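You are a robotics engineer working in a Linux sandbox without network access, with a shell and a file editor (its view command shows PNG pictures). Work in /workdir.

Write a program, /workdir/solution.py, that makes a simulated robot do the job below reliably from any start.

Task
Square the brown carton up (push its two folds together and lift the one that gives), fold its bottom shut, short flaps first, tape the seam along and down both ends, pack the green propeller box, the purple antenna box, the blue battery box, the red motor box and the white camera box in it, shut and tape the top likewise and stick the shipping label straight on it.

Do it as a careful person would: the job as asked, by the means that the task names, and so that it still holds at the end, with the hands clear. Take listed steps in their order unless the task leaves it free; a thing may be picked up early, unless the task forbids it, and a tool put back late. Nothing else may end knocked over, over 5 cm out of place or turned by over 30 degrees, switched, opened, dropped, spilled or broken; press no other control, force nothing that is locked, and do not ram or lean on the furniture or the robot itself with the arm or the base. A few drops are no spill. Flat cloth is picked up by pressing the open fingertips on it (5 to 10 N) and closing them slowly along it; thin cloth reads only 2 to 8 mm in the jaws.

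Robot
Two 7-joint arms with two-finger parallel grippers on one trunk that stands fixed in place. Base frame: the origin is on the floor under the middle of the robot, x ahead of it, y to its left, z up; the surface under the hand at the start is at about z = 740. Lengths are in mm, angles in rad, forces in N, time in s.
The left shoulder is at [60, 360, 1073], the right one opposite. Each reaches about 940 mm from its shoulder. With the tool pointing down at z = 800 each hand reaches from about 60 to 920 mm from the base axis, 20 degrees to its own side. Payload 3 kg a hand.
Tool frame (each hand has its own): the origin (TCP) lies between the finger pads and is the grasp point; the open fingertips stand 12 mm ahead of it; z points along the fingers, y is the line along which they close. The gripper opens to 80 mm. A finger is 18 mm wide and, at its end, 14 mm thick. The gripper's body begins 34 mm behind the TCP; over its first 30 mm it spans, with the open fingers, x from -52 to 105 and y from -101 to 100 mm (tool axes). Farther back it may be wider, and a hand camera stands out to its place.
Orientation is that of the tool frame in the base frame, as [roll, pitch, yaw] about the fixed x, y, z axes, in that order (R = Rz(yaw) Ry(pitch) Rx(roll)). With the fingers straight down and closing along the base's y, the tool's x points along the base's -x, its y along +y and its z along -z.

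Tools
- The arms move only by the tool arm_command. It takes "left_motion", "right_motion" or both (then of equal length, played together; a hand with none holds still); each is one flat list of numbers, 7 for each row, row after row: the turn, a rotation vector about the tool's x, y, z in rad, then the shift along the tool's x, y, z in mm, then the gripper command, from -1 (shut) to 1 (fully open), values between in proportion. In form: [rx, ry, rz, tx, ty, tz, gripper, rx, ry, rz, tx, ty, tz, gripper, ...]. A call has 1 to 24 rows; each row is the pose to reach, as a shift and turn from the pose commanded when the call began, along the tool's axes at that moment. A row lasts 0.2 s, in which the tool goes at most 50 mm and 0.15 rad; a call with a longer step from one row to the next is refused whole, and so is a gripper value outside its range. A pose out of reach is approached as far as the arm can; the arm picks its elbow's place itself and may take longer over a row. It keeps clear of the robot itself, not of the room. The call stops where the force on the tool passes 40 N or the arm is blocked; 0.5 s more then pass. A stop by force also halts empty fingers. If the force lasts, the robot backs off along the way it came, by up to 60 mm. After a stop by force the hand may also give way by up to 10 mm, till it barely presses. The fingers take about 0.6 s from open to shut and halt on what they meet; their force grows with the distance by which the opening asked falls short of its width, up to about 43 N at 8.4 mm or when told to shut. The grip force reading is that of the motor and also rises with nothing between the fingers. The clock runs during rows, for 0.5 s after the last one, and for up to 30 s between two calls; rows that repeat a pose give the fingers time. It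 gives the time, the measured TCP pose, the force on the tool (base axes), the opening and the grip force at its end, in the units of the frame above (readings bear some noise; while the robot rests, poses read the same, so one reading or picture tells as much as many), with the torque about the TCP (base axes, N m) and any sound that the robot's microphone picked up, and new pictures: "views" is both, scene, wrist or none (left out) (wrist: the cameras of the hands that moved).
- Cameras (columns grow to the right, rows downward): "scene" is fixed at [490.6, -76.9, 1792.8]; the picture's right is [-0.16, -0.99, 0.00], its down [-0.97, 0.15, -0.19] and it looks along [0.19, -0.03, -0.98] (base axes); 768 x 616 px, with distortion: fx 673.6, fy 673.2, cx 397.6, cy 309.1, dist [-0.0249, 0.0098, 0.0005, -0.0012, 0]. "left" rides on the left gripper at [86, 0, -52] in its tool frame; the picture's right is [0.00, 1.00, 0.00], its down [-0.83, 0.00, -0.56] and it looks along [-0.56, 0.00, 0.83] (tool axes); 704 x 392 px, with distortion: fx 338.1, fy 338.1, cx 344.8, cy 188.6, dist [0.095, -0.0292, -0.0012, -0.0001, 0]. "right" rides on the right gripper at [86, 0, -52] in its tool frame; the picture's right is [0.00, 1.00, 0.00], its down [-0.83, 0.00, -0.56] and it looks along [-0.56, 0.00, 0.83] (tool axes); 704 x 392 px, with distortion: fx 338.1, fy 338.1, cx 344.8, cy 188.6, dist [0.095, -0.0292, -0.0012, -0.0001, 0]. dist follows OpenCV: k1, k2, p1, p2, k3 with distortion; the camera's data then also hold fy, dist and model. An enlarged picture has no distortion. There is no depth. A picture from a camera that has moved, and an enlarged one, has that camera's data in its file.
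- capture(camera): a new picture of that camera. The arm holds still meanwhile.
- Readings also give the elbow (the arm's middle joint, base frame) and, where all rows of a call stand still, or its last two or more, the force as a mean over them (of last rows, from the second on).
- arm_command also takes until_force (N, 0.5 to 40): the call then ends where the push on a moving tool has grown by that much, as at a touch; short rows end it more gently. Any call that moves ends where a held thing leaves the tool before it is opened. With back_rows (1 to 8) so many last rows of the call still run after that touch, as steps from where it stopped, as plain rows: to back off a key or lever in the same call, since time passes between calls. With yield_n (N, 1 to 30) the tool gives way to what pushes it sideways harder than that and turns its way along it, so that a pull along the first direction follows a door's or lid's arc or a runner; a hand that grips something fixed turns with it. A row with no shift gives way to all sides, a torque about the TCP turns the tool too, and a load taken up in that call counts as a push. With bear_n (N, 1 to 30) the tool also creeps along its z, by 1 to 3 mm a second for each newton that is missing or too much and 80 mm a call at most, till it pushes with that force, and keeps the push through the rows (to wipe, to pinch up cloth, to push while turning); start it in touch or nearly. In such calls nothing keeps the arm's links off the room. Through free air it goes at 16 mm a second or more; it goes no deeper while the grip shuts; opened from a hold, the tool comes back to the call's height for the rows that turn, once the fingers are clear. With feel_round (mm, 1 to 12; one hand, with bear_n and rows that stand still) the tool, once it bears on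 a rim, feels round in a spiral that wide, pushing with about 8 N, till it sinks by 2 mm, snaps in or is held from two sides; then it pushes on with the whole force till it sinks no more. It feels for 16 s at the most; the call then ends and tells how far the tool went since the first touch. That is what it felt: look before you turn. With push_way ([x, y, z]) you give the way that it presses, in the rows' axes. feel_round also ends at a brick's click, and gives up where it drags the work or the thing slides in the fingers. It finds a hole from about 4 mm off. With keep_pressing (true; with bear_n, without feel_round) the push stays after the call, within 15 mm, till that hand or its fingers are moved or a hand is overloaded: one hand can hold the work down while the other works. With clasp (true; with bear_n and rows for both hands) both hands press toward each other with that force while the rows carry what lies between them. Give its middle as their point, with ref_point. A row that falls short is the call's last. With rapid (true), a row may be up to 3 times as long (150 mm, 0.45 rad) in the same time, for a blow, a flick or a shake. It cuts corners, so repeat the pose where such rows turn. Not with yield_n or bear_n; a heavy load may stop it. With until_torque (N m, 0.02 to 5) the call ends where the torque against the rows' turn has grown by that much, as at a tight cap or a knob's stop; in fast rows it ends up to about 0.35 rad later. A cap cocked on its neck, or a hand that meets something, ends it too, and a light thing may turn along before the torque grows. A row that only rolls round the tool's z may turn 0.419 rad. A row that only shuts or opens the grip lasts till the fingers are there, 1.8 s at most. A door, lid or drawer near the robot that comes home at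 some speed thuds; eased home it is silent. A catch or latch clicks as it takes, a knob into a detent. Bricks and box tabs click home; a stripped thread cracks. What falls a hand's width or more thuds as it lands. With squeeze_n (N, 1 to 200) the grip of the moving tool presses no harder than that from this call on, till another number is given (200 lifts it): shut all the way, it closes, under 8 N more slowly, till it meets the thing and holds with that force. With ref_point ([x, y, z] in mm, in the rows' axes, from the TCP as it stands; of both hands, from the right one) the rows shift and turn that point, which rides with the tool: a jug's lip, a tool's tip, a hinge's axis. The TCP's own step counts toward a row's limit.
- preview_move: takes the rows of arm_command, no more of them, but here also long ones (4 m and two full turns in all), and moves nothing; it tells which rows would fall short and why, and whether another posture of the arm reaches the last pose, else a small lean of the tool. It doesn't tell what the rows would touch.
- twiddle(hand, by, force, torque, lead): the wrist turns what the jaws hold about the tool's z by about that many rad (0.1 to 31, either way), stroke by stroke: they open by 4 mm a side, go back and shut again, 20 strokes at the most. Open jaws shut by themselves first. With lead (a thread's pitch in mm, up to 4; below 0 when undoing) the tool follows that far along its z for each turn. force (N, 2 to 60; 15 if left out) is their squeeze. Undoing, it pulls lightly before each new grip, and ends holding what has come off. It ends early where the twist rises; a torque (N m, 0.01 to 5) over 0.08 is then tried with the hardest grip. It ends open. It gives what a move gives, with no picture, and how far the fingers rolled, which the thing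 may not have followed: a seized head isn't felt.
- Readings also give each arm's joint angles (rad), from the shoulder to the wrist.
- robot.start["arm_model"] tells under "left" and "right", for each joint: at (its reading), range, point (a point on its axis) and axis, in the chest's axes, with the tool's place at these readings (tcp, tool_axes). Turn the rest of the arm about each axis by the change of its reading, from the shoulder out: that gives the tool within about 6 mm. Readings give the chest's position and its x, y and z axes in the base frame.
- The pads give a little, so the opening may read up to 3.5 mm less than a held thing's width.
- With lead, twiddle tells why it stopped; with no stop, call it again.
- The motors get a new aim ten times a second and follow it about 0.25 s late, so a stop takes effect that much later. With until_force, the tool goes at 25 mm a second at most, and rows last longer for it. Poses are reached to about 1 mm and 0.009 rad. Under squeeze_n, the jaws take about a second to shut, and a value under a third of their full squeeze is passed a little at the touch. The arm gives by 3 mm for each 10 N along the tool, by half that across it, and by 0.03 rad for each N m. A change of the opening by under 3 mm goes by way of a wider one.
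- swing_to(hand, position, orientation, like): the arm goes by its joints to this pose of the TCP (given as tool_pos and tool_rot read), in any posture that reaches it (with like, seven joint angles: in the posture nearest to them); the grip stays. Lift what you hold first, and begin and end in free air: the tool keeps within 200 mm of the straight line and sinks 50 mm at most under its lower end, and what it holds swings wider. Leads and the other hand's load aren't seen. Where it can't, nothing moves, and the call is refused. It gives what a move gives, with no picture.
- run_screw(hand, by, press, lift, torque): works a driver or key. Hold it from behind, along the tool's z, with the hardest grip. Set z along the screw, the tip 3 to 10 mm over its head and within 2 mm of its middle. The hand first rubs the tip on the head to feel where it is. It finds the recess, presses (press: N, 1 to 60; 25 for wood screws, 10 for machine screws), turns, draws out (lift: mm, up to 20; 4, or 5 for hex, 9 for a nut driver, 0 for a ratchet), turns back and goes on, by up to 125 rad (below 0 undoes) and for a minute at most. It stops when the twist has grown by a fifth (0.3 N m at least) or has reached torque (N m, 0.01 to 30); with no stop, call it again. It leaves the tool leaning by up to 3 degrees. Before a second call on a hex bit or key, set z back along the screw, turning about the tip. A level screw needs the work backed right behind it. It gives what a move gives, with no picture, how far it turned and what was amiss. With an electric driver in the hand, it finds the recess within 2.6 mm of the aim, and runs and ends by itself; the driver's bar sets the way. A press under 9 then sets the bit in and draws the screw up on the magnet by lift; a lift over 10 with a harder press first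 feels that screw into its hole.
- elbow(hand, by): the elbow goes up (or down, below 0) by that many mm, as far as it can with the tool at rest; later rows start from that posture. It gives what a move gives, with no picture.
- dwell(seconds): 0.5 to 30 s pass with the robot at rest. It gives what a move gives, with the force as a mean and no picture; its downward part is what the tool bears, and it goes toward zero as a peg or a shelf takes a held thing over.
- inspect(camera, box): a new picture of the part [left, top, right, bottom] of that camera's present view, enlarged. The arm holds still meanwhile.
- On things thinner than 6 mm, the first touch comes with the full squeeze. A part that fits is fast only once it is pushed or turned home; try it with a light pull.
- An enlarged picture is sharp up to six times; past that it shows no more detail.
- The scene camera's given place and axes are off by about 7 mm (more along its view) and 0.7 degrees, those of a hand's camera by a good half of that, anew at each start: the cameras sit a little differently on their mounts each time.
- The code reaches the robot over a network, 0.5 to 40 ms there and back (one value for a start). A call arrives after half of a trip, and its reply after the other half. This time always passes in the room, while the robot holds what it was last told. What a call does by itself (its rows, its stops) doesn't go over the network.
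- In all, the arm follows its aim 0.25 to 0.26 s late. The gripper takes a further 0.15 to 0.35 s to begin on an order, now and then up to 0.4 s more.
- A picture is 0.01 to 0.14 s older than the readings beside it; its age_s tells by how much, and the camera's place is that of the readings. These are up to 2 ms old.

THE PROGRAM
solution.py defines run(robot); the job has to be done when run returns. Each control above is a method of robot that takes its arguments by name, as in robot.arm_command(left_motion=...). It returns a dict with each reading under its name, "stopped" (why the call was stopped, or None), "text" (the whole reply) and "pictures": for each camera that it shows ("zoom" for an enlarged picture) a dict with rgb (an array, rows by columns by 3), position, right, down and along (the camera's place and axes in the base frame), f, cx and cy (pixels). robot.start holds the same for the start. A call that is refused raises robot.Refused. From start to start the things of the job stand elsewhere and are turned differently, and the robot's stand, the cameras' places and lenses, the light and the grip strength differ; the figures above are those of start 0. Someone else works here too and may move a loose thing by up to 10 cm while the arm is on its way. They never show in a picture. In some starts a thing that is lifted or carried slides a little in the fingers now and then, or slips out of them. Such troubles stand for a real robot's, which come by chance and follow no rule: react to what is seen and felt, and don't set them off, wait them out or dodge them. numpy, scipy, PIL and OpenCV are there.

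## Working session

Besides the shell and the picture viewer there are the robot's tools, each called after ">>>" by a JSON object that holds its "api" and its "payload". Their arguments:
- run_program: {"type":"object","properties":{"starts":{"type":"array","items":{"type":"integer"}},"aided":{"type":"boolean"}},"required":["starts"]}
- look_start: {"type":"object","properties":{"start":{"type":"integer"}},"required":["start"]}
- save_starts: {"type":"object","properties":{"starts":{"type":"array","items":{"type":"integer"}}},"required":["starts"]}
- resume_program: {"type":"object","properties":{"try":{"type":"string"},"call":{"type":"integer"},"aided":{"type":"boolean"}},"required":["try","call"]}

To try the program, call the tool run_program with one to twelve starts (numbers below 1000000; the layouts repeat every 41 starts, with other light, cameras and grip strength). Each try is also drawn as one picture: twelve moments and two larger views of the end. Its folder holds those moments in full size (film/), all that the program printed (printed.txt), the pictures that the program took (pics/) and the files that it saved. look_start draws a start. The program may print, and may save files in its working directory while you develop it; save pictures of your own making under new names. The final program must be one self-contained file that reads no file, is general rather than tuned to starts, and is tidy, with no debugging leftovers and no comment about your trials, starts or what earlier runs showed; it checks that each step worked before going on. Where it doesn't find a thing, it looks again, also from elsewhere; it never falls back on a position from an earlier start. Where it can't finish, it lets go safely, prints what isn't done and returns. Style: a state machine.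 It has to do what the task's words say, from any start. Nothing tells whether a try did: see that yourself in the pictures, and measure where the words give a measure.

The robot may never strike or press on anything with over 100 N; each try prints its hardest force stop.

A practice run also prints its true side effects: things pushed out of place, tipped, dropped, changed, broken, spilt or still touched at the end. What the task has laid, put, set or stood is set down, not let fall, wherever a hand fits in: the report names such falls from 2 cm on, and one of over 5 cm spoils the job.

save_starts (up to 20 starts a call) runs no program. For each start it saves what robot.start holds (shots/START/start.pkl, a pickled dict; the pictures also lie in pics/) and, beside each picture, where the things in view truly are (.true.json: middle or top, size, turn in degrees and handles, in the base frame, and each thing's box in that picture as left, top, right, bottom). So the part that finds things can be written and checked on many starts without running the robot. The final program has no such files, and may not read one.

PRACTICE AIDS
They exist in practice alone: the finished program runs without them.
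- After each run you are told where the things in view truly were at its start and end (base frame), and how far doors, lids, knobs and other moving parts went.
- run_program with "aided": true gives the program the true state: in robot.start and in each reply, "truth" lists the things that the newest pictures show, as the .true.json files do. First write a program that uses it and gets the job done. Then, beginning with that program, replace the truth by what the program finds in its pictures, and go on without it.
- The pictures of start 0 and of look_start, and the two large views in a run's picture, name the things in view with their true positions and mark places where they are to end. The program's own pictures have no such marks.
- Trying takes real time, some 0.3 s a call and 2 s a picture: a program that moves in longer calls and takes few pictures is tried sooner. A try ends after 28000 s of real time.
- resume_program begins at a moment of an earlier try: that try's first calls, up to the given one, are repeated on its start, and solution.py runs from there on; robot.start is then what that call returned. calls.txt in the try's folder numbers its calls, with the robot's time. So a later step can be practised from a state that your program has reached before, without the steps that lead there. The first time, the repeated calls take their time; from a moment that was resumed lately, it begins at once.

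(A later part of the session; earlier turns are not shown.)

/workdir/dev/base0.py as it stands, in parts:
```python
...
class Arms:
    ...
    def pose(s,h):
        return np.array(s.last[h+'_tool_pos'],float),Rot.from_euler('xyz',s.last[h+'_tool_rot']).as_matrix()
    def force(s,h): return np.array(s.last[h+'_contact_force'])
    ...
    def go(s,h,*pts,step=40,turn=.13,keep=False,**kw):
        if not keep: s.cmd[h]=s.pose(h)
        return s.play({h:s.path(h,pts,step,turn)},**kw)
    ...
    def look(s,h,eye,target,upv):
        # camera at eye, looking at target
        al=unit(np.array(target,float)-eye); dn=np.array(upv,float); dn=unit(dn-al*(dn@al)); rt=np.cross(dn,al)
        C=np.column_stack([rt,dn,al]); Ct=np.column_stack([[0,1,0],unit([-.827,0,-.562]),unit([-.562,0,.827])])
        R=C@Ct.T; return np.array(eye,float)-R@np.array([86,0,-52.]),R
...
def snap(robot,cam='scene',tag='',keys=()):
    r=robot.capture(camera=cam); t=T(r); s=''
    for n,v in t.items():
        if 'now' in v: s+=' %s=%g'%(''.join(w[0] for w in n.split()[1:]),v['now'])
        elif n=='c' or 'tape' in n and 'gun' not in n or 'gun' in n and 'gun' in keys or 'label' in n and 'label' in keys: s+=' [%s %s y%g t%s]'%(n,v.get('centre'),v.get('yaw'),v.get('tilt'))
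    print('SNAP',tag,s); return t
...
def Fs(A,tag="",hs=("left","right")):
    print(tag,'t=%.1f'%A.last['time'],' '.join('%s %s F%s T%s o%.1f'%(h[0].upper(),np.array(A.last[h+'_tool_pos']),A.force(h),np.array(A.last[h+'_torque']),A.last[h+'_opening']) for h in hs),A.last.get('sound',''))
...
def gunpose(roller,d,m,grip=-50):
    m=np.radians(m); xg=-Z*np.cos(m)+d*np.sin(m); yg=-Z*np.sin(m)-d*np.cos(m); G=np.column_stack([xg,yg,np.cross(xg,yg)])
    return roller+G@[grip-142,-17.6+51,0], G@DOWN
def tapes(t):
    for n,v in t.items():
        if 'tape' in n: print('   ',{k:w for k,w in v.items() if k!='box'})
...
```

```bash
cd /workdir; ls; ls dev runs; cat dev/base0.py
```

```text
dev
pics
runs
shots
solution.py
start0
dev:
base0.py
cam.py
e1.py
e2.py
e3.py
e4.py
e5.py
e6.py
e7.py
e8.py
e9.py
k1.py
k2.py
k3.py
k4.py
k5.py
kin.py
m0.png
m1.png
m2.png
m3.png
m4.png
mk.py
mont.py
tab.py
v.png
v2.png

runs:
002_start1
005_start0
006_start0
007_start21
008_start21
009_start21
010_start21
011_start21
012_start21
013_start21
014_start21
015_start21
016_start21
017_start21
018_start21
019_start21
020_start21
021_start21
022_start21
023_start21
024_start21
025_start21
import numpy as np, cv2, json, pickle, os, sys, time
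from scipy.spatial.transform import Rotation as Rot, Slerp
np.set_printoptions(precision=2, suppress=True, linewidth=200)
def unit(v):
    v=np.asarray(v,float); return v/np.linalg.norm(v)
def frame(z,x):
    z=unit(z); x=np.asarray(x,float); x=unit(x-z*(x@z)); return np.column_stack([x,np.cross(z,x),z])
def rot(axis,deg): return Rot.from_rotvec(unit(axis)*np.radians(deg)).as_matrix()
DOWN=np.diag([-1.,1,-1])
Z=np.array([0,0,1.]);X=np.array([1.,0,0]);Y=np.array([0,1.,0])
class Arms:
    def __init__(s,robot):
        s.r=robot; s.last=robot.start; s.grip={h:np.clip(robot.start[h+'_opening']/40-1,-1,1) for h in('left','right')}
        s.cmd={h:s.pose(h) for h in('left','right')}
    def pose(s,h):
        return np.array(s.last[h+'_tool_pos'],float),Rot.from_euler('xyz',s.last[h+'_tool_rot']).as_matrix()
    def force(s,h): return np.array(s.last[h+'_contact_force'])
    def path(s,h,pts,step=40,turn=.13):
        p,R=s.cmd[h]; g=s.grip[h]; out=[]
        for w in pts:
            q=p if w[0] is None else np.array(w[0],float); Q=R if w[1] is None else w[1]
            g2=g if len(w)<3 or w[2] is None else w[2]/40-1
            rv=Rot.from_matrix(R.T@Q).as_rotvec()
            n=max(1,int(np.ceil(max(np.linalg.norm(q-p)/step,np.linalg.norm(rv)/turn))))
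            for i in range(1,n+1): out.append((p+(q-p)*i/n,R@Rot.from_rotvec(rv*i/n).as_matrix(),g2))
            p,R,g=q,Q,g2
        return out
    def play(s,rows,views='none',**kw):
        n=max(len(v) for v in rows.values())
        rows={h:v+[v[-1]]*(n-len(v)) for h,v in rows.items()}
        for a in range(0,n,24):
            args={}
            for h,v in rows.items():
                p,R=s.cmd[h]; m=[]
                for q,Q,g in v[a:a+24]:
                    m+=list(Rot.from_matrix(R.T@Q).as_rotvec())+list(R.T@(q-p))+[g]
                args[h+'_motion']=[float(x) for x in m]
            if a+24>=n and views!='none': args['views']=views
            s.last=s.r.arm_command(**args,**kw)
            for h,v in rows.items():
                q,Q,g=v[a:a+24][-1]; s.grip[h]=g
                s.cmd[h]=(q,Q)
                e=np.linalg.norm(s.pose(h)[0]-q)
                if e>12 and not s.last['stopped']: print('SHORT',h,round(e),np.array(s.last[h+'_joint angles']),s.last['text'][:200].replace('\n',' '))
                if s.last['stopped'] or 'bear_n' in kw or 'yield_n' in kw: s.cmd[h]=s.pose(h)
            if s.last['stopped']: print('STOP',s.last['stopped'][:75]); break
        return s.last
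    def go(s,h,*pts,step=40,turn=.13,keep=False,**kw):
        if not keep: s.cmd[h]=s.pose(h)
        return s.play({h:s.path(h,pts,step,turn)},**kw)
    def both(s,l,r,step=40,turn=.13,keep=False,**kw):
        if not keep: s.cmd={h:s.pose(h) for h in s.cmd}
        return s.play({'left':s.path('left',l,step,turn),'right':s.path('right',r,step,turn)},**kw)
    def swing(s,h,p,R,like=None):
        kw={} if like is None else {'like':[float(x) for x in like]}
        s.last=s.r.swing_to(hand=h,position=[float(x) for x in p],orientation=[float(x) for x in Rot.from_matrix(R).as_euler('xyz')],**kw)
        s.cmd[h]=s.pose(h)
    def show(s,tag=''):
        for h in('left','right'):
            print(tag,h,np.array(s.last[h+'_tool_pos']),'err',s.pose(h)[0]-s.cmd[h][0],'F',s.force(h),'op',s.last[h+'_opening'],'q',np.array(s.last[h+'_joint angles']))
    def look(s,h,eye,target,upv):
        # camera at eye, looking at target
        al=unit(np.array(target,float)-eye); dn=np.array(upv,float); dn=unit(dn-al*(dn@al)); rt=np.cross(dn,al)
        C=np.column_stack([rt,dn,al]); Ct=np.column_stack([[0,1,0],unit([-.827,0,-.562]),unit([-.562,0,.827])])
        R=C@Ct.T; return np.array(eye,float)-R@np.array([86,0,-52.]),R
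def things(rep):
    t=rep.get('truth'); 
    return t
def T(rep):
    return {t['name'].replace('brown carton','c'):t for t in rep.get('truth') or []}
def snap(robot,cam='scene',tag='',keys=()):
    r=robot.capture(camera=cam); t=T(r); s=''
    for n,v in t.items():
        if 'now' in v: s+=' %s=%g'%(''.join(w[0] for w in n.split()[1:]),v['now'])
        elif n=='c' or 'tape' in n and 'gun' not in n or 'gun' in n and 'gun' in keys or 'label' in n and 'label' in keys: s+=' [%s %s y%g t%s]'%(n,v.get('centre'),v.get('yaw'),v.get('tilt'))
    print('SNAP',tag,s); return t
def tip(p,R,x=0,y=0,z=12):
    return np.array(p,float)-R@np.array([x,y,z],float),R
def Fs(A,tag="",hs=("left","right")):
    print(tag,'t=%.1f'%A.last['time'],' '.join('%s %s F%s T%s o%.1f'%(h[0].upper(),np.array(A.last[h+'_tool_pos']),A.force(h),np.array(A.last[h+'_torque']),A.last[h+'_opening']) for h in hs),A.last.get('sound',''))
RR=rot(Z,90)@DOWN; RL=rot(Z,-90)@DOWN
SG={'left':1,'right':-1}
def side(h,a,psi=0):
    return rot(Y,psi)@rot(X,-SG[h]*a)@(RR if h=='left' else RL)
def carry(A,c0,az0,c1,az1,half,psi0=0,psi1=0,lift=15,a=68):
    def P(h,c,gap,psi,az,op=60):
        W=rot(Z,az-90)
        return tip(c+W@Y*SG[h]*(half+gap),W@side(h,a,psi),9)+(op,)
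    def to(seq,**kw): A.both([P('left',*q) for q in seq],[P('right',*q) for q in seq],**kw)
    to([(c0+[0,0,150],50,psi0,az0),(c0,30,psi0,az0)])
    to([(c0,20,psi0,az0)])
    to([(c0,-4,psi0,az0)],step=6,keep=True); Fs(A,'clasp')
    up=np.array([0,0,lift])
    to([(c0+up+(c1-c0)*t,-4,psi0+(psi1-psi0)*t,az0+(az1-az0)*t) for t in np.linspace(0,1,14)]+[(c1+[0,0,8],-4,psi1,az1)],keep=True)
    to([(c1,-4,psi1,az1)],keep=True,step=4); Fs(A,'down')
    to([(c1,20,psi1,az1),(c1+[0,0,150],60,psi1,az1)],keep=True,step=20)
def gunpose(roller,d,m,grip=-50):
    m=np.radians(m); xg=-Z*np.cos(m)+d*np.sin(m); yg=-Z*np.sin(m)-d*np.cos(m); G=np.column_stack([xg,yg,np.cross(xg,yg)])
    return roller+G@[grip-142,-17.6+51,0], G@DOWN
def tapes(t):
    for n,v in t.items():
        if 'tape' in n: print('   ',{k:w for k,w in v.items() if k!='box'})
def ccentre(t):
    v=t['c inside']; return np.array([v['top'][0],v['top'][1],0.]),v['yaw']
def yawop(A,c0,c1,top,reach=76.8,lift=6):
    def P(c,a,z,op): W=rot(Z,a); return c+W@[-reach,0,0]+Z*z,W@RR,op
    z=top-13
    A.go('left',P(c0,0,z+80,50)); A.go('left',P(c0,0,z+35,50)); A.go('left',P(c0,0,z,50),step=15)
    A.go('left',*[P(c0,0,z,0)]*4,keep=True); Fs(A,'grip')
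    A.go('left',*[P(c0+(c1-c0)*t,-90*t,z+lift,0) for t in np.linspace(0,1,19)],P(c1,-90,z,0),keep=True); Fs(A,'set'); snap(A.r)
    A.go('left',*[P(c1,-90,z,40)]*4,P(c1,-90,z+80,40),keep=True)
def longs(A,c,W,hz):
    def P(h,th,r,off=0,up=0,a=65):
        s=SG[h]; t=np.radians(th)
        d=np.array([0,-s*np.sin(t),np.cos(t)]); n=np.array([0,s*np.cos(t),np.sin(t)])
        return tip(c+Z*(hz+up)+W@(Y*s*76.8+d*r+n*(1.8+off)),W@side(h,a),-9)+(6,)
    def to(seq,**kw):
        A.both([P('left',*q) for q in seq],[P('right',*q) for q in seq],**kw); Fs(A,str(seq[-1])); t=snap(A.r); return t
    to([(0,45,70,90),(0,45,30)])
    to([(0,45,15)])
    to([(t,45) for t in range(0,91,10)],keep=True,step=15)
    to([(70,45),(45,45),(30,45,15),(0,45,60,60)],keep=True)
def getgun(A,gc,yaw):
    G=rot(Z,yaw); g=np.array([*gc,769.])+G@[-50,-17.6,0]
    A.swing('right',g+[0,0,200],G@DOWN,like=[-.1,.2,0,2.2,0,.8,0])
    A.go('right',(g+[0,0,60],G@DOWN,60)); A.go('right',(g+[0,0,15],G@DOWN,60)); A.go('right',(g,G@DOWN,60))
    A.go('right',*[(g,G@DOWN,0)]*5,keep=True)
    A.go('right',(g+[0,0,280],G@DOWN),keep=True,step=30)
```

```bash
cd /workdir; for f in e1 e5 e6 e8 e9; do echo "#### $f"; cat dev/$f.py; done
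```

```text
#### e1
RR=rot(Z,90)@DOWN
def folds(c,th,level,pre):
    a=np.radians(th); full=np.arctan2(150*np.sin(a),210+150*np.cos(a)); ph=full*level
    H=c+[0,-105,3.6+np.interp(th,[10,60],[0,3])]
    L=H+210*np.array([0,np.cos(ph),np.sin(ph)]); R=H+150*np.array([0,-np.cos(a-ph),np.sin(a-ph)])
    u=unit(R-L); el=th-np.degrees(ph)
    tl=np.clip(el-15,8,np.interp(L[2]-740,[15,70],[45,75])); tr=np.interp(th,[10,60],[8,30])
    return tip(L+u*pre,rot(X,-tl)@RR,9),tip(R-u*pre,rot(X,tr)@RR,-9)
def run(robot):
    A=Arms(robot)
    c=np.array([461,-183,740.])
    def to(seq,**kw):
        P=[folds(c,th,lv,np.interp(th,[8,25,40],[9,2,0])) for th,lv in seq]
        A.both([p[0] for p in P],[p[1] for p in P],step=12,turn=.08,**kw)
    def F(tag):
        r=robot.dwell(seconds=3); print(tag,np.array(r['left_contact_force']),np.array(r['right_contact_force'])); snap(robot)
    to([(t,1) for t in range(125,131,5)]); F('130')
    robot.dwell(seconds=25); F('130 later')
    to([(t,1) for t in range(125,109,-5)],keep=True); F('110')
    for k in range(3):
        to([(t,1) for t in list(range(115,135,5))+[133]+list(range(130,109,-5))],keep=True)
    F('110')
    to([(105,.8),(105,.6),(105,.4),(105,.3)],keep=True); F('105')
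    p=A.cmd['right'][0];q=A.cmd['left'][0]
    A.go('right',(p+[0,-30,0],None),(p+[0,-50,20],None),(p+[0,-100,50],None),step=5); snap(robot)
    A.go('left',(q+[0,25,10],None),(q+[0,45,100],None),step=5); snap(robot)
    robot.dwell(seconds=25);snap(robot)
#### e5
def turn(A,c0,W0,c1,W1,z0,z1):
    # c0: contact centre at start, c1: at end
    def P(h,c,gap,psi,W,op=60):
        return tip(c+W@Y*SG[h]*(108.6+gap),W@side(h,68,psi),9)+(op,)
    def to(seq,**kw): A.both([P('left',*q) for q in seq],[P('right',*q) for q in seq],**kw)
    A.both([(A.pose('left')[0]+[0,20,150],None)],[(A.pose('right')[0]+[0,-20,100],None)])
    to([(c0+[0,0,150],50,-45,W0),(c0,30,-45,W0)])
    to([(c0,20,-45,W0)])
    to([(c0,-4,-45,W0)],step=6,keep=True); Fs(A,'clasp')
    up=np.array([0,0,70.]); sl=Slerp([0,1],Rot.from_matrix([W0,W1]))
    to([(c0+up+(c1-c0)*t,-4,-45+90*t,sl(t).as_matrix()) for t in np.linspace(0,1,14)]+[(c1+[0,0,10],-4,45,W1)],keep=True)
    to([(c1,-4,45,W1)],keep=True,step=4); Fs(A,'down')
    to([(c1,20,45,W1),(c1+[0,0,150],80,45,W1)],keep=True,step=20)
def shorts(A,c,W,depth):
    def P(h,i,z):
        s=SG[h]
        return tip(c+W@np.array([0,s*(106.8-i),z]),W@rot(X,-15*s)@DOWN,0,-s*40)+(80,)
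    def to(seq,**kw):
        A.both([P('left',*q) for q in seq],[P('right',*q) for q in seq],**kw); Fs(A,str(seq[-1])); return snap(A.r)
    to([(-60,120),(-40,45)]); A.show()
    to([(-25,45)])
    to([(0,42),(20,32),(29,15),(29,0)],keep=True,step=12); A.show()
    for z in range(-10,-depth-1,-5): to([(29,z)],keep=True,step=6)
    to([(29,20),(20,100),(-60,120)],keep=True,step=20)
def run(robot):
    A=Arms(robot); Fs(A)
    turn(A,np.array([459,-196.5,860.]),rot(Z,3),np.array([520+41,-196.5,865.5]),np.eye(3),0,0)
    t=snap(robot)
    c=(np.array(t['c left wall']['centre'])+t['c right wall']['centre'])/2; c[2]=913; W=rot(Z,t['c']['yaw']+90); print(c)
    shorts(A,c,W,30)
#### e6
def shorts(A,c,W):
    def P(h,i,z,roll=15):
        s=SG[h]
        return tip(c+W@np.array([0,s*(106.8-i),z]),W@rot(X,-roll*s)@DOWN,0,-s*40)+(80,)
    def to(seq,**kw):
        A.both([P('left',*q) for q in seq],[P('right',*q) for q in seq],**kw); Fs(A,str(seq[-1])); return snap(A.r)
    to([(29,60)]); to([(29,30)]); A.show()
    to([(29,-15),(24,-30,10)],keep=True,step=8)
    for i in (18,14,10,7): to([(i,-32,np.interp(i,[7,24],[2,10]))],keep=True,step=6)
    to([(20,-25,10),(29,-10),(29,20),(20,100),(-60,120)],keep=True,step=15)
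def longs(A,c,W):
    def P(h,th,r,off=0,up=0,y0=5,a=42,op=50):
        s=SG[h]; t=np.radians(th)
        d=np.array([-s*np.sin(t),0,np.cos(t)]); n=np.array([s*np.cos(t),0,np.sin(t)])
        return tip(c+W@(X*s*76.8+Y*s*y0+Z*(4+up)+d*r+n*(1.8+off)),W@side(h,a),-9,op/2+14)+(op,)
    def to(seq,**kw):
        A.both([P('left',*q) for q in seq],[P('right',*q) for q in seq],**kw); Fs(A,str(seq[-1])); t=snap(A.r); return t
    to([(0,60,30,90,90),(0,60,25,40)])
    to([(0,60,15)]); A.show()
    to([(0,60,10)])
    for th in (10,20,35,50,70,85,90):
        t=to([(th-d,np.interp(th,[0,50,90],[60,55,42])) for d in (8,4,0)],keep=True,step=15)
        if A.last['stopped'] or abs(A.force('left')[0])>12: break
    if th>60: to([(70,45),(50,55),(30,58),(10,60,5),(0,60,20,40,60)],keep=True,step=15)
    else: to([(0,60,20),(0,60,20,40,60)])
def run(robot):
    A=Arms(robot); Fs(A)
    c=np.array([519.5,-193.5,913]); W=np.eye(3)
    shorts(A,c,W)
    longs(A,c,W)
#### e8
def run(robot):
    A=Arms(robot); Fs(A)
    yawop(A,np.array([519.5,-192,0]),np.array([560,-170,0.]),993)
    c,yaw=ccentre(snap(robot)); print(c,yaw); W=rot(Z,(yaw+90)%180-90)
    longs(A,c,W,917)
    c,yaw=ccentre(snap(robot)); print(c,yaw); W=rot(Z,(yaw+90)%180-90); d=-W@X; c[2]=917
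    A.go('right',(A.pose('right')[0]+[0,-50,60],None))
    getgun(A,(625,-505),19)
    A.go('right',gunpose(c-d*170+Z*90,d,15)); A.show(); t=snap(robot); tapes(t)
    def H(z,op=80,s=80): return tip(c+d*s+Z*z,W@DOWN)+(op,)
    A.go('left',H(110));A.go('left',H(60)); A.show()
    for z in (40,25,12,5,2,0,-1):
        A.go('left',H(z),keep=True,step=8); Fs(A,z); 
        if z<6: snap(robot)
#### e9
def run(robot):
    A=Arms(robot); Fs(A)
    c=np.array([554.5,-164,919.]); d=-X
    p,R=A.pose('left'); A.go('left',(p-[0,0,13],R),step=4); Fs(A); snap(robot)
    def G(*seq,**kw):
        A.go('right',*[gunpose(c+d*a+Z*b,d,m) for a,b,m in seq],**kw); Fs(A,str(seq[-1]),['right'])
    G((-140,40,15),(-140,-45,15)); G((-130,-45,15))
    a=-130
    while a<-110:
        a+=2; G((a,-45,15),keep=True)
        if A.force('right')[0]>2.5: break
    t=snap(robot); tapes(t); print(A.last['text'])
    for b in (-35,-25,-15,-5): G((a,b,15),keep=True,step=5)
    t=snap(robot); tapes(t)
    r=-108.6-a
    for an in (30,60,90): G((-108.6-r*np.cos(np.radians(an)),r*np.sin(np.radians(an))-2,15),keep=True,step=4)
    for s in (-90,-70,-50,-30,-10): G((s,r-2,15),keep=True,step=8)
    t=snap(robot); tapes(t)
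    p,R=A.pose('left'); A.go('left',(p+[0,0,30],R),step=5); t=snap(robot); Fs(A)
    A.go('left',(p+[0,30,100],R)); 
    A.go('left',A.look('left',c+[40,230,60],c+[40,0,0],-Z)); robot.capture(camera='left'); t=snap(robot); tapes(t)
    A.go('left',A.look('left',c+[190,170,30],c+[90,0,-10],-Z)); robot.capture(camera='left')
```

```bash
cd /workdir; cat > dev/e9.py <<'EOF'
def run(robot):
    A=Arms(robot); A.grip['right']=-1; A.grip['left']=1; Fs(A)
    c=np.array([554.5,-164,919.]); d=-X
    p,R=A.pose('left'); A.go('left',(p-[0,0,7],R),step=4); Fs(A); snap(robot)
    def G(*seq,**kw):
        A.go('right',*[gunpose(c+d*a+Z*b,d,m) for a,b,m in seq],**kw); Fs(A,str(seq[-1]),['right'])
    G((-140,40,15),(-140,-45,15)); G((-130,-45,15))
    a=-130
    while a<-110:
        a+=2; G((a,-45,15),keep=True)
        if A.force('right')[0]>2.5: break
    t=snap(robot); tapes(t); print(A.last['text'])
    for b in (-35,-25,-15,-5): G((a,b,15),keep=True,step=5)
    t=snap(robot); tapes(t)
    r=-108.6-a
    for an in (30,60,90): G((-108.6-r*np.cos(np.radians(an)),r*np.sin(np.radians(an))-2,15),keep=True,step=4)
    for s in (-90,-70,-50,-30,-10): G((s,r-2,15),keep=True,step=8)
    t=snap(robot); tapes(t)
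    p,R=A.pose('left'); A.go('left',(p+[0,0,30],R),step=5); t=snap(robot); Fs(A)
    A.go('left',(p+[0,30,100],R)); 
    A.go('left',A.look('left',c+[40,230,90],c+[40,0,0],-Z)); robot.capture(camera='left'); t=snap(robot); tapes(t)
EOF
cat dev/base0.py dev/e9.py > solution.py
```

```text
(no output)
```

>>> {"api": "resume_program", "payload": {"try": "runs/024_start21", "call": 123, "aided": true}}

```text
start 21: the program ran to its end; ended at 240 s after 31 calls; force stops 0; side effects: order gun is still touched; picture: runs/026_start21/film.png
truly, at the start (base frame, mm): brown carton middle [638.0, -160.0, 742.0], turned -90.0 degrees; green propeller box middle [617.0, 77.0, 752.0], turned 122.0 degrees; brown carton inside top [593.0, -160.0, 818.0], turned -90.0 degrees; purple antenna box middle [625.0, 169.0, 753.0], turned 80.0 degrees; blue battery box middle [382.0, 27.0, 756.0], turned -137.0 degrees; red motor box middle [518.0, 18.0, 757.0], turned -85.0 degrees; white camera box middle [620.0, -10.0, 756.0], turned -17.0 degrees; shipping label middle [775.0, 52.0, 815.0], turned -67.0 degrees; brown carton back wall middle [639.0, -310.0, 751.0], turned to 178.0 degrees (shut 90.0, open 0.0); brown carton back bottom flap middle [550.0, -310.0, 751.0], turned to 0.0 degrees (shut 90.0, open 0.0); brown carton back top flap middle [728.0, -309.0, 751.0], turned to 0.0 degrees (shut 90.0, open 0.0); folded orange t-shirt middle [635.0, 353.0, 792.0], turned -90.0 degrees; brown carton front bottom flap middle [549.0, -160.0, 742.0], turned to 0.0 degrees (shut 90.0, open 0.0); brown carton left wall middle [638.0, -130.0, 748.0], turned to 2.0 degrees (shut 90.0, open 0.0); red tape gun middle [625.0, -505.0, 769.0], turned 19.0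 degrees; brown carton left bottom flap middle [553.0, -130.0, 748.0], turned to 0.0 degrees (shut 90.0, open 0.0)
truly, at the end (base frame, mm): brown carton middle [558.0, -87.0, 866.0], turned -180.0 degrees; brown carton inside top [559.0, -164.0, 911.0], turned -180.0 degrees; purple antenna box middle [625.0, 169.0, 753.0], turned 80.0 degrees; blue battery box middle [382.0, 27.0, 756.0], turned -137.0 degrees; red motor box middle [518.0, 18.0, 757.0], turned -85.0 degrees; white camera box middle [620.0, -10.0, 756.0], turned -17.0 degrees; shipping label middle [775.0, 52.0, 815.0], turned -67.0 degrees; red tape gun middle [647.0, -161.0, 1051.0], turned -180.0 degrees; brown carton front bottom flap middle [559.0, -126.0, 917.0], turned to 90.3 degrees (shut 90.0, open 0.0); brown carton left bottom flap middle [624.0, -163.0, 913.0], turned to 90.2 degrees (shut 90.0, open 0.0); brown carton front top flap middle [558.0, -88.0, 778.0], turned to 1.2 degrees (shut 90.0, open 0.0); brown carton left wall middle [662.0, -164.0, 866.0], turned to 87.5 degrees (shut 90.0, open 0.0); brown carton right bottom flap middle [487.0, -166.0, 911.0], turned to 93.8 degrees (shut 90.0, open 0.0); brown carton back bottom flap middle [552.0, -203.0, 917.0], turned to 90.3 degrees (shut 90.0, open 0.0); brown carton right wall middle [449.0, -164.0, 866.0], turned to 87.5 degrees (shut 90.0, open 0.0); brown carton left top flap middle [662.0, -164.0, 782.0], turned to 0.0 degrees (shut 90.0, open 0.0)
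truly, parts that move: brown carton back wall turns from 90 (shut) to 0 (open) degrees: 178 at the start, 92.5 to 178 on the way, 92.5 at the end; brown carton back bottom flap turns from 90 (shut) to 0 (open) degrees: 0 at the start, 0 to 90.3 on the way, 90.3 at the end; brown carton back top flap turns from 90 (shut) to 0 (open) degrees: 0 at the start, 0 to 0 on the way, 0 at the end; brown carton front bottom flap turns from 90 (shut) to 0 (open) degrees: 0 at the start, 0 to 90.3 on the way, 90.3 at the end; brown carton left wall turns from 90 (shut) to 0 (open) degrees: 2 at the start, 2 to 87.5 on the way, 87.5 at the end; brown carton left bottom flap turns from 90 (shut) to 0 (open) degrees: 0 at the start, 0 to 90.2 on the way, 90.2 at the end; brown carton right bottom flap turns from 90 (shut) to 0 (open) degrees: 93.8 at the start, 93.8 to 93.8 on the way, 93.8 at the end; brown carton right wall turns from 90 (shut) to 0 (open) degrees: 87.5 at the start, 87.5 to 87.5 on the way, 87.5 at the end
0, 0.0002], [0.0, 1.0, -0.0001], [-0.0002, 0.0001, 1.0]]
(-118, -35, 15) t=221.9 R [ 755.7 -162.4 1059.4] F[ 2.6  0.5 -3.7] T[-0.04 -0.48 -0.01] o22.1 
(-118, -25, 15) t=222.8 R [ 756.  -161.7 1069.3] F[ 1.7 -0.6 -3.6] T[-0.03 -0.44 -0.02] o22.1 
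(-118, -15, 15) t=223.7 R [ 755.3 -161.2 1079.7] F[ 3.2  0.1 -5. ] T[ 0.   -0.54 -0.01] o22.1 
(-118, -5, 15) t=224.7 R [ 754.8 -161.9 1090.6] F[ 3.6 -0.1 -4.1] T[-0.04 -0.64 -0.03] o22.1 
SNAP   [c [558.0, -88.0, 866.0] y-180 t90] rbf=93.8 rw=87.5 bbf=90.3 fbf=90.3 bw=92.5 lbf=90 rtf=-0
    {'name': 'red tape gun', 'centre': [760.0, -162.0, 1039.0], 'size': [307.0, 125.0, 58.0], 'yaw': -179.0, 'tilt': 90, 'foot_top_z': [875.0, 1203.0], 'handles': [[765.0, -162.0, 1134.0]]}
(np.float64(-116.74063879557372), np.float64(2.700000000000002), 15) t=225.7 R [ 752.7 -161.6 1098. ] F[ 1.4 -1.  -3.7] T[-0.03 -0.13  0.03] o22.1 
(np.float64(-113.3), np.float64(6.140638795573727), 15) t=226.6 R [ 748.9 -162.  1102.7] F[ 2.2 -0.1 -1.3] T[ 0.03 -0.21 -0.01] o22.1 
(np.float64(-108.6), np.float64(7.400000000000006), 15) t=227.5 R [ 745.  -160.5 1105.3] F[3.  0.6 2.8] T[ 0.05 -0.03 -0.01] o22.1 
(-90, 7.400000000000006, 15) t=228.7 R [ 726.7 -161.5 1103.8] F[0.4 0.4 1.6] T[ 0.07  0.43 -0.07] o22.1 
(-70, 7.400000000000006, 15) t=229.8 R [ 706.4 -161.5 1104.1] F[0.8 0.6 3. ] T[ 0.08  0.43 -0.01] o22.1 
(-50, 7.400000000000006, 15) t=230.9 R [ 685.7 -162.6 1103.8] F[ 0.6 -0.7  4.5] T[ 0.04  0.47 -0.02] o22.1 
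(-30, 7.400000000000006, 15) t=232.1 R [ 665.4 -160.2 1103.8] F[1.7 0.5 4.1] T[0.06 0.55 0.04] o22.1 
(-10, 7.400000000000006, 15) t=233.2 R [ 644.6 -160.5 1103.4] F[0.1 0.6 5.5] T[ 0.06  0.63 -0.03] o22.1 
SNAP   [c [558.0, -88.0, 866.0] y-180 t90] rbf=93.8 rw=87.5 bbf=90.3 fbf=90.3 bw=92.5 lbf=90.2 rtf=-0
    {'name': 'red tape gun', 'centre': [647.0, -161.0, 1052.0], 'size': [307.0, 125.0, 58.0], 'yaw': -180.0, 'tilt': 90, 'foot_top_z': [887.0, 1216.0], 'handles': [[657.0, -161.0, 1146.0]]}
SNAP   [c [558.0, -87.0, 866.0] y-180 t90] rbf=93.8 rw=87.5 bbf=90.3 fbf=90.3 bw=92.5 lbf=90.2 rtf=-0
 t=235.0 L [ 479.  -163.2  950.7] F[-0.4  0.3 -0.6] T[-0.02 -0.02  0.02] o79.6 R [ 644.9 -160.5 1103.1] F[0.9 0.7 5.3] T[ 0.05  0.7  -0.04] o22.1 
SNAP   [c [558.0, -87.0, 866.0] y-180 t90] fbf=90.3 lbf=90.2 ftf=1.2 lw=87.5 rbf=93.8 bbf=90.3 rw=87.5
    {'name': 'red tape gun', 'centre': [647.0, -161.0, 1051.0], 'size': [307.0, 125.0, 58.0], 'yaw': -180.0, 'tilt': 90, 'foot_top_z': [886.0, 1216.0], 'handles': [[658.0, -161.0, 1146.0]]}
```

```bash
cd /workdir; cut -c1-220 runs/026_start21/printed.txt | head -30; ls runs/026_start21/pics | tail
```

```text
 t=213.2 L [ 478.8 -165.2  934.9] F[-2.3  0.2 13.2] T[-0.04  0.01  0.  ] o79.0 R [ 807.5 -163.4 1186.8] F[-0.4  0.1 -4.8] T[-0.02 -0.01  0.  ] o22.1 
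 t=214.1 L [ 478.7 -165.4  930.7] F[-1.1  0.5 20.2] T[0.2  0.   0.05] o78.6 R [ 807.4 -163.4 1186.9] F[-0.9  0.2 -3.2] T[-0.01  0.   -0.02] o22.1 
SNAP   [c [558.0, -88.0, 866.0] y-180 t90] rbf=93.8 rw=87.5 bbf=90.2 fbf=90.3 bw=92.5 lbf=90 rtf=-0
(-140, -45, 15) t=215.7 R [ 774.6 -165.3 1053.6] F[-1.5  0.1 -5. ] T[-0.05  0.    0.  ] o22.1 
(-130, -45, 15) t=216.5 R [ 766.1 -164.  1050.6] F[ 0.4  0.1 -3.5] T[ 0.03  0.   -0.03] o22.1 
(-128, -45, 15) t=217.2 R [ 764.7 -163.1 1050.5] F[-0.4 -1.  -4.3] T[-0.02  0.    0.01] o22.1 
(-126, -45, 15) t=217.9 R [ 761.7 -162.2 1050. ] F[-0.3  0.2 -3.8] T[0.   0.02 0.01] o22.1 
(-124, -45, 15) t=218.7 R [ 759.2 -162.6 1049.6] F[ 0.2 -0.4 -3.2] T[-0.01  0.01  0.03] o22.1 
(-122, -45, 15) t=219.4 R [ 757.3 -161.9 1050.2] F[ 1.7  0.3 -4.6] T[ 0.04 -0.26 -0.03] o22.1 
(-120, -45, 15) t=220.1 R [ 756.4 -162.5 1049.8] F[ 2.1  0.2 -4. ] T[ 0.03 -0.37 -0.02] o22.1 
(-118, -45, 15) t=220.9 R [ 754.9 -162.2 1049.8] F[ 3.5 -0.7 -4.8] T[-0.02 -0.61 -0.05] o22.1 
SNAP   [c [558.0, -88.0, 866.0] y-180 t90] rbf=93.8 rw=87.5 bbf=90.3 fbf=90.3 bw=92.5 lbf=90 rtf=-0
    {'name': 'red tape gun', 'centre': [760.0, -163.0, 998.0], 'size': [307.0, 125.0, 58.0], 'yaw': -179.0, 'tilt': 90, 'foot_top_z': [834.0, 1163.0], 'handles': [[766.0, -162.0, 1093.0]]}
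time: 220.9
left_tool_pos: [478.7, -165.4, 930.7]
left_tool_rot: [-3.14, 0.002, 3.14]
left_contact_force: [-1.6, 0.7, 20.1]
left_torque: [0.18, 0.02, 0.08]
left_opening: 78.6
left_grasp_force: 0.2
left_joint angles: [1.703, 0.822, -1.012, 1.662, 0.768, 1.105, 0.464]
left_elbow: [96.6, 92.3, 1255.7]
right_tool_pos: [754.9, -162.2, 1049.8]
right_tool_rot: [-1.604, -1.323, 0.03]
right_contact_force: [3.5, -0.7, -4.8]
right_torque: [-0.02, -0.61, -0.05]
right_opening: 22.1
right_grasp_force: 30.0
right_joint angles: [-0.335, 0.738, 0.44, 1.517, 1.328, 1.395, 1.206]
right_elbow: [324.1, -414.6, 1258.3]
172_scene.json
172_scene.png
181_scene.json
181_scene.png
183_scene.json
183_scene.png
186_left.json
186_left.png
187_scene.json
187_scene.png
```

View /workdir/runs/026_start21/film.png

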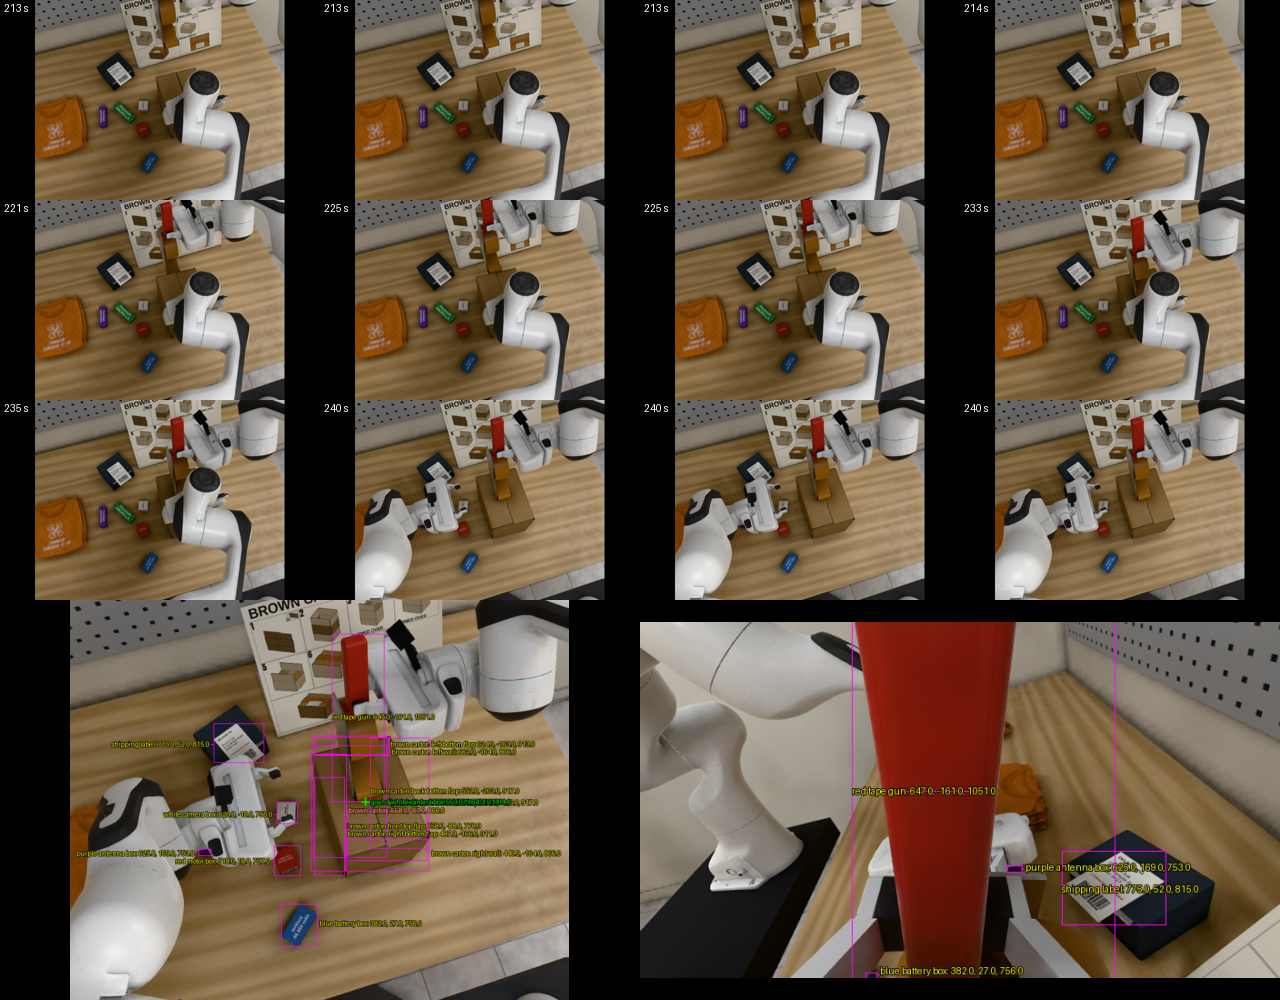

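```bash
cd /workdir; python3 -c "
from PIL import Image
a=Image.open('runs/026_start21/pics/186_left.png'); b=Image.open('runs/026_start21/pics/187_scene.png').crop((300,120,600,440))
a=a.resize((1056,588),Image.LANCZOS); b=b.resize((551,588),Image.LANCZOS)
m=Image.new('RGB',(1607,588)); m.paste(a,(0,0)); m.paste(b,(1056,0)); m.save('dev/v.png')"
```

```text
(no output)
```

View /workdir/dev/v.png

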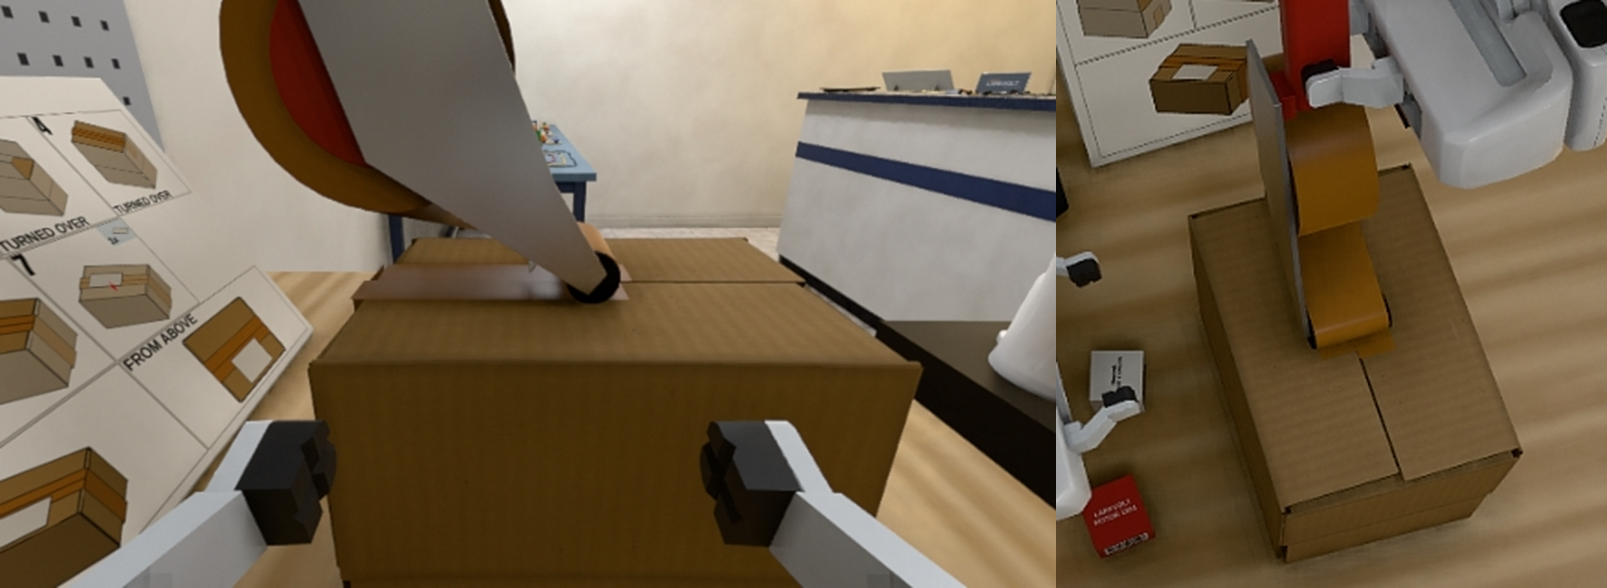

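```bash
cd /workdir; tail -5 runs/026_start21/calls.txt | cut -c1-150; cat > dev/e10.py <<'EOF'
def run(robot):
    A=Arms(robot); A.grip['right']=-1; A.grip['left']=1; Fs(A)
    c=np.array([554.5,-164,919.]); d=-X
    def G(*seq,**kw):
        A.go('right',*[gunpose(c+d*a+Z*b,d,m) for a,b,m in seq],**kw); Fs(A,str(seq[-1]),['right'])
    A.go('left',A.look('left',c+[-120,230,60],c+[-110,0,-10],-Z))
    G((-5,7.4,15))
    for s in (20,50,80,100): G((s,7.4,15),keep=True,step=8)
    robot.capture(camera='left')
    G((120,10,15),keep=True,step=8)
    robot.capture(camera='left')
    G((150,10,15),keep=True,step=8)
    robot.capture(camera='left')
    G((175,10,15),keep=True,step=8)
    robot.capture(camera='left')
    for m in (30,45,55,65,75):
        G((175,10,m),keep=True,step=8); robot.capture(camera='left')
    G((185,40,75),keep=True,step=8); robot.capture(camera='left')
    t=snap(robot); tapes(t)
EOF
cat dev/base0.py dev/e10.py > solution.py
```

```text
150 235.0 s capture
151 236.2 s arm_command
152 240.4 s arm_command
153 240.4 s capture
154 240.4 s capture
```

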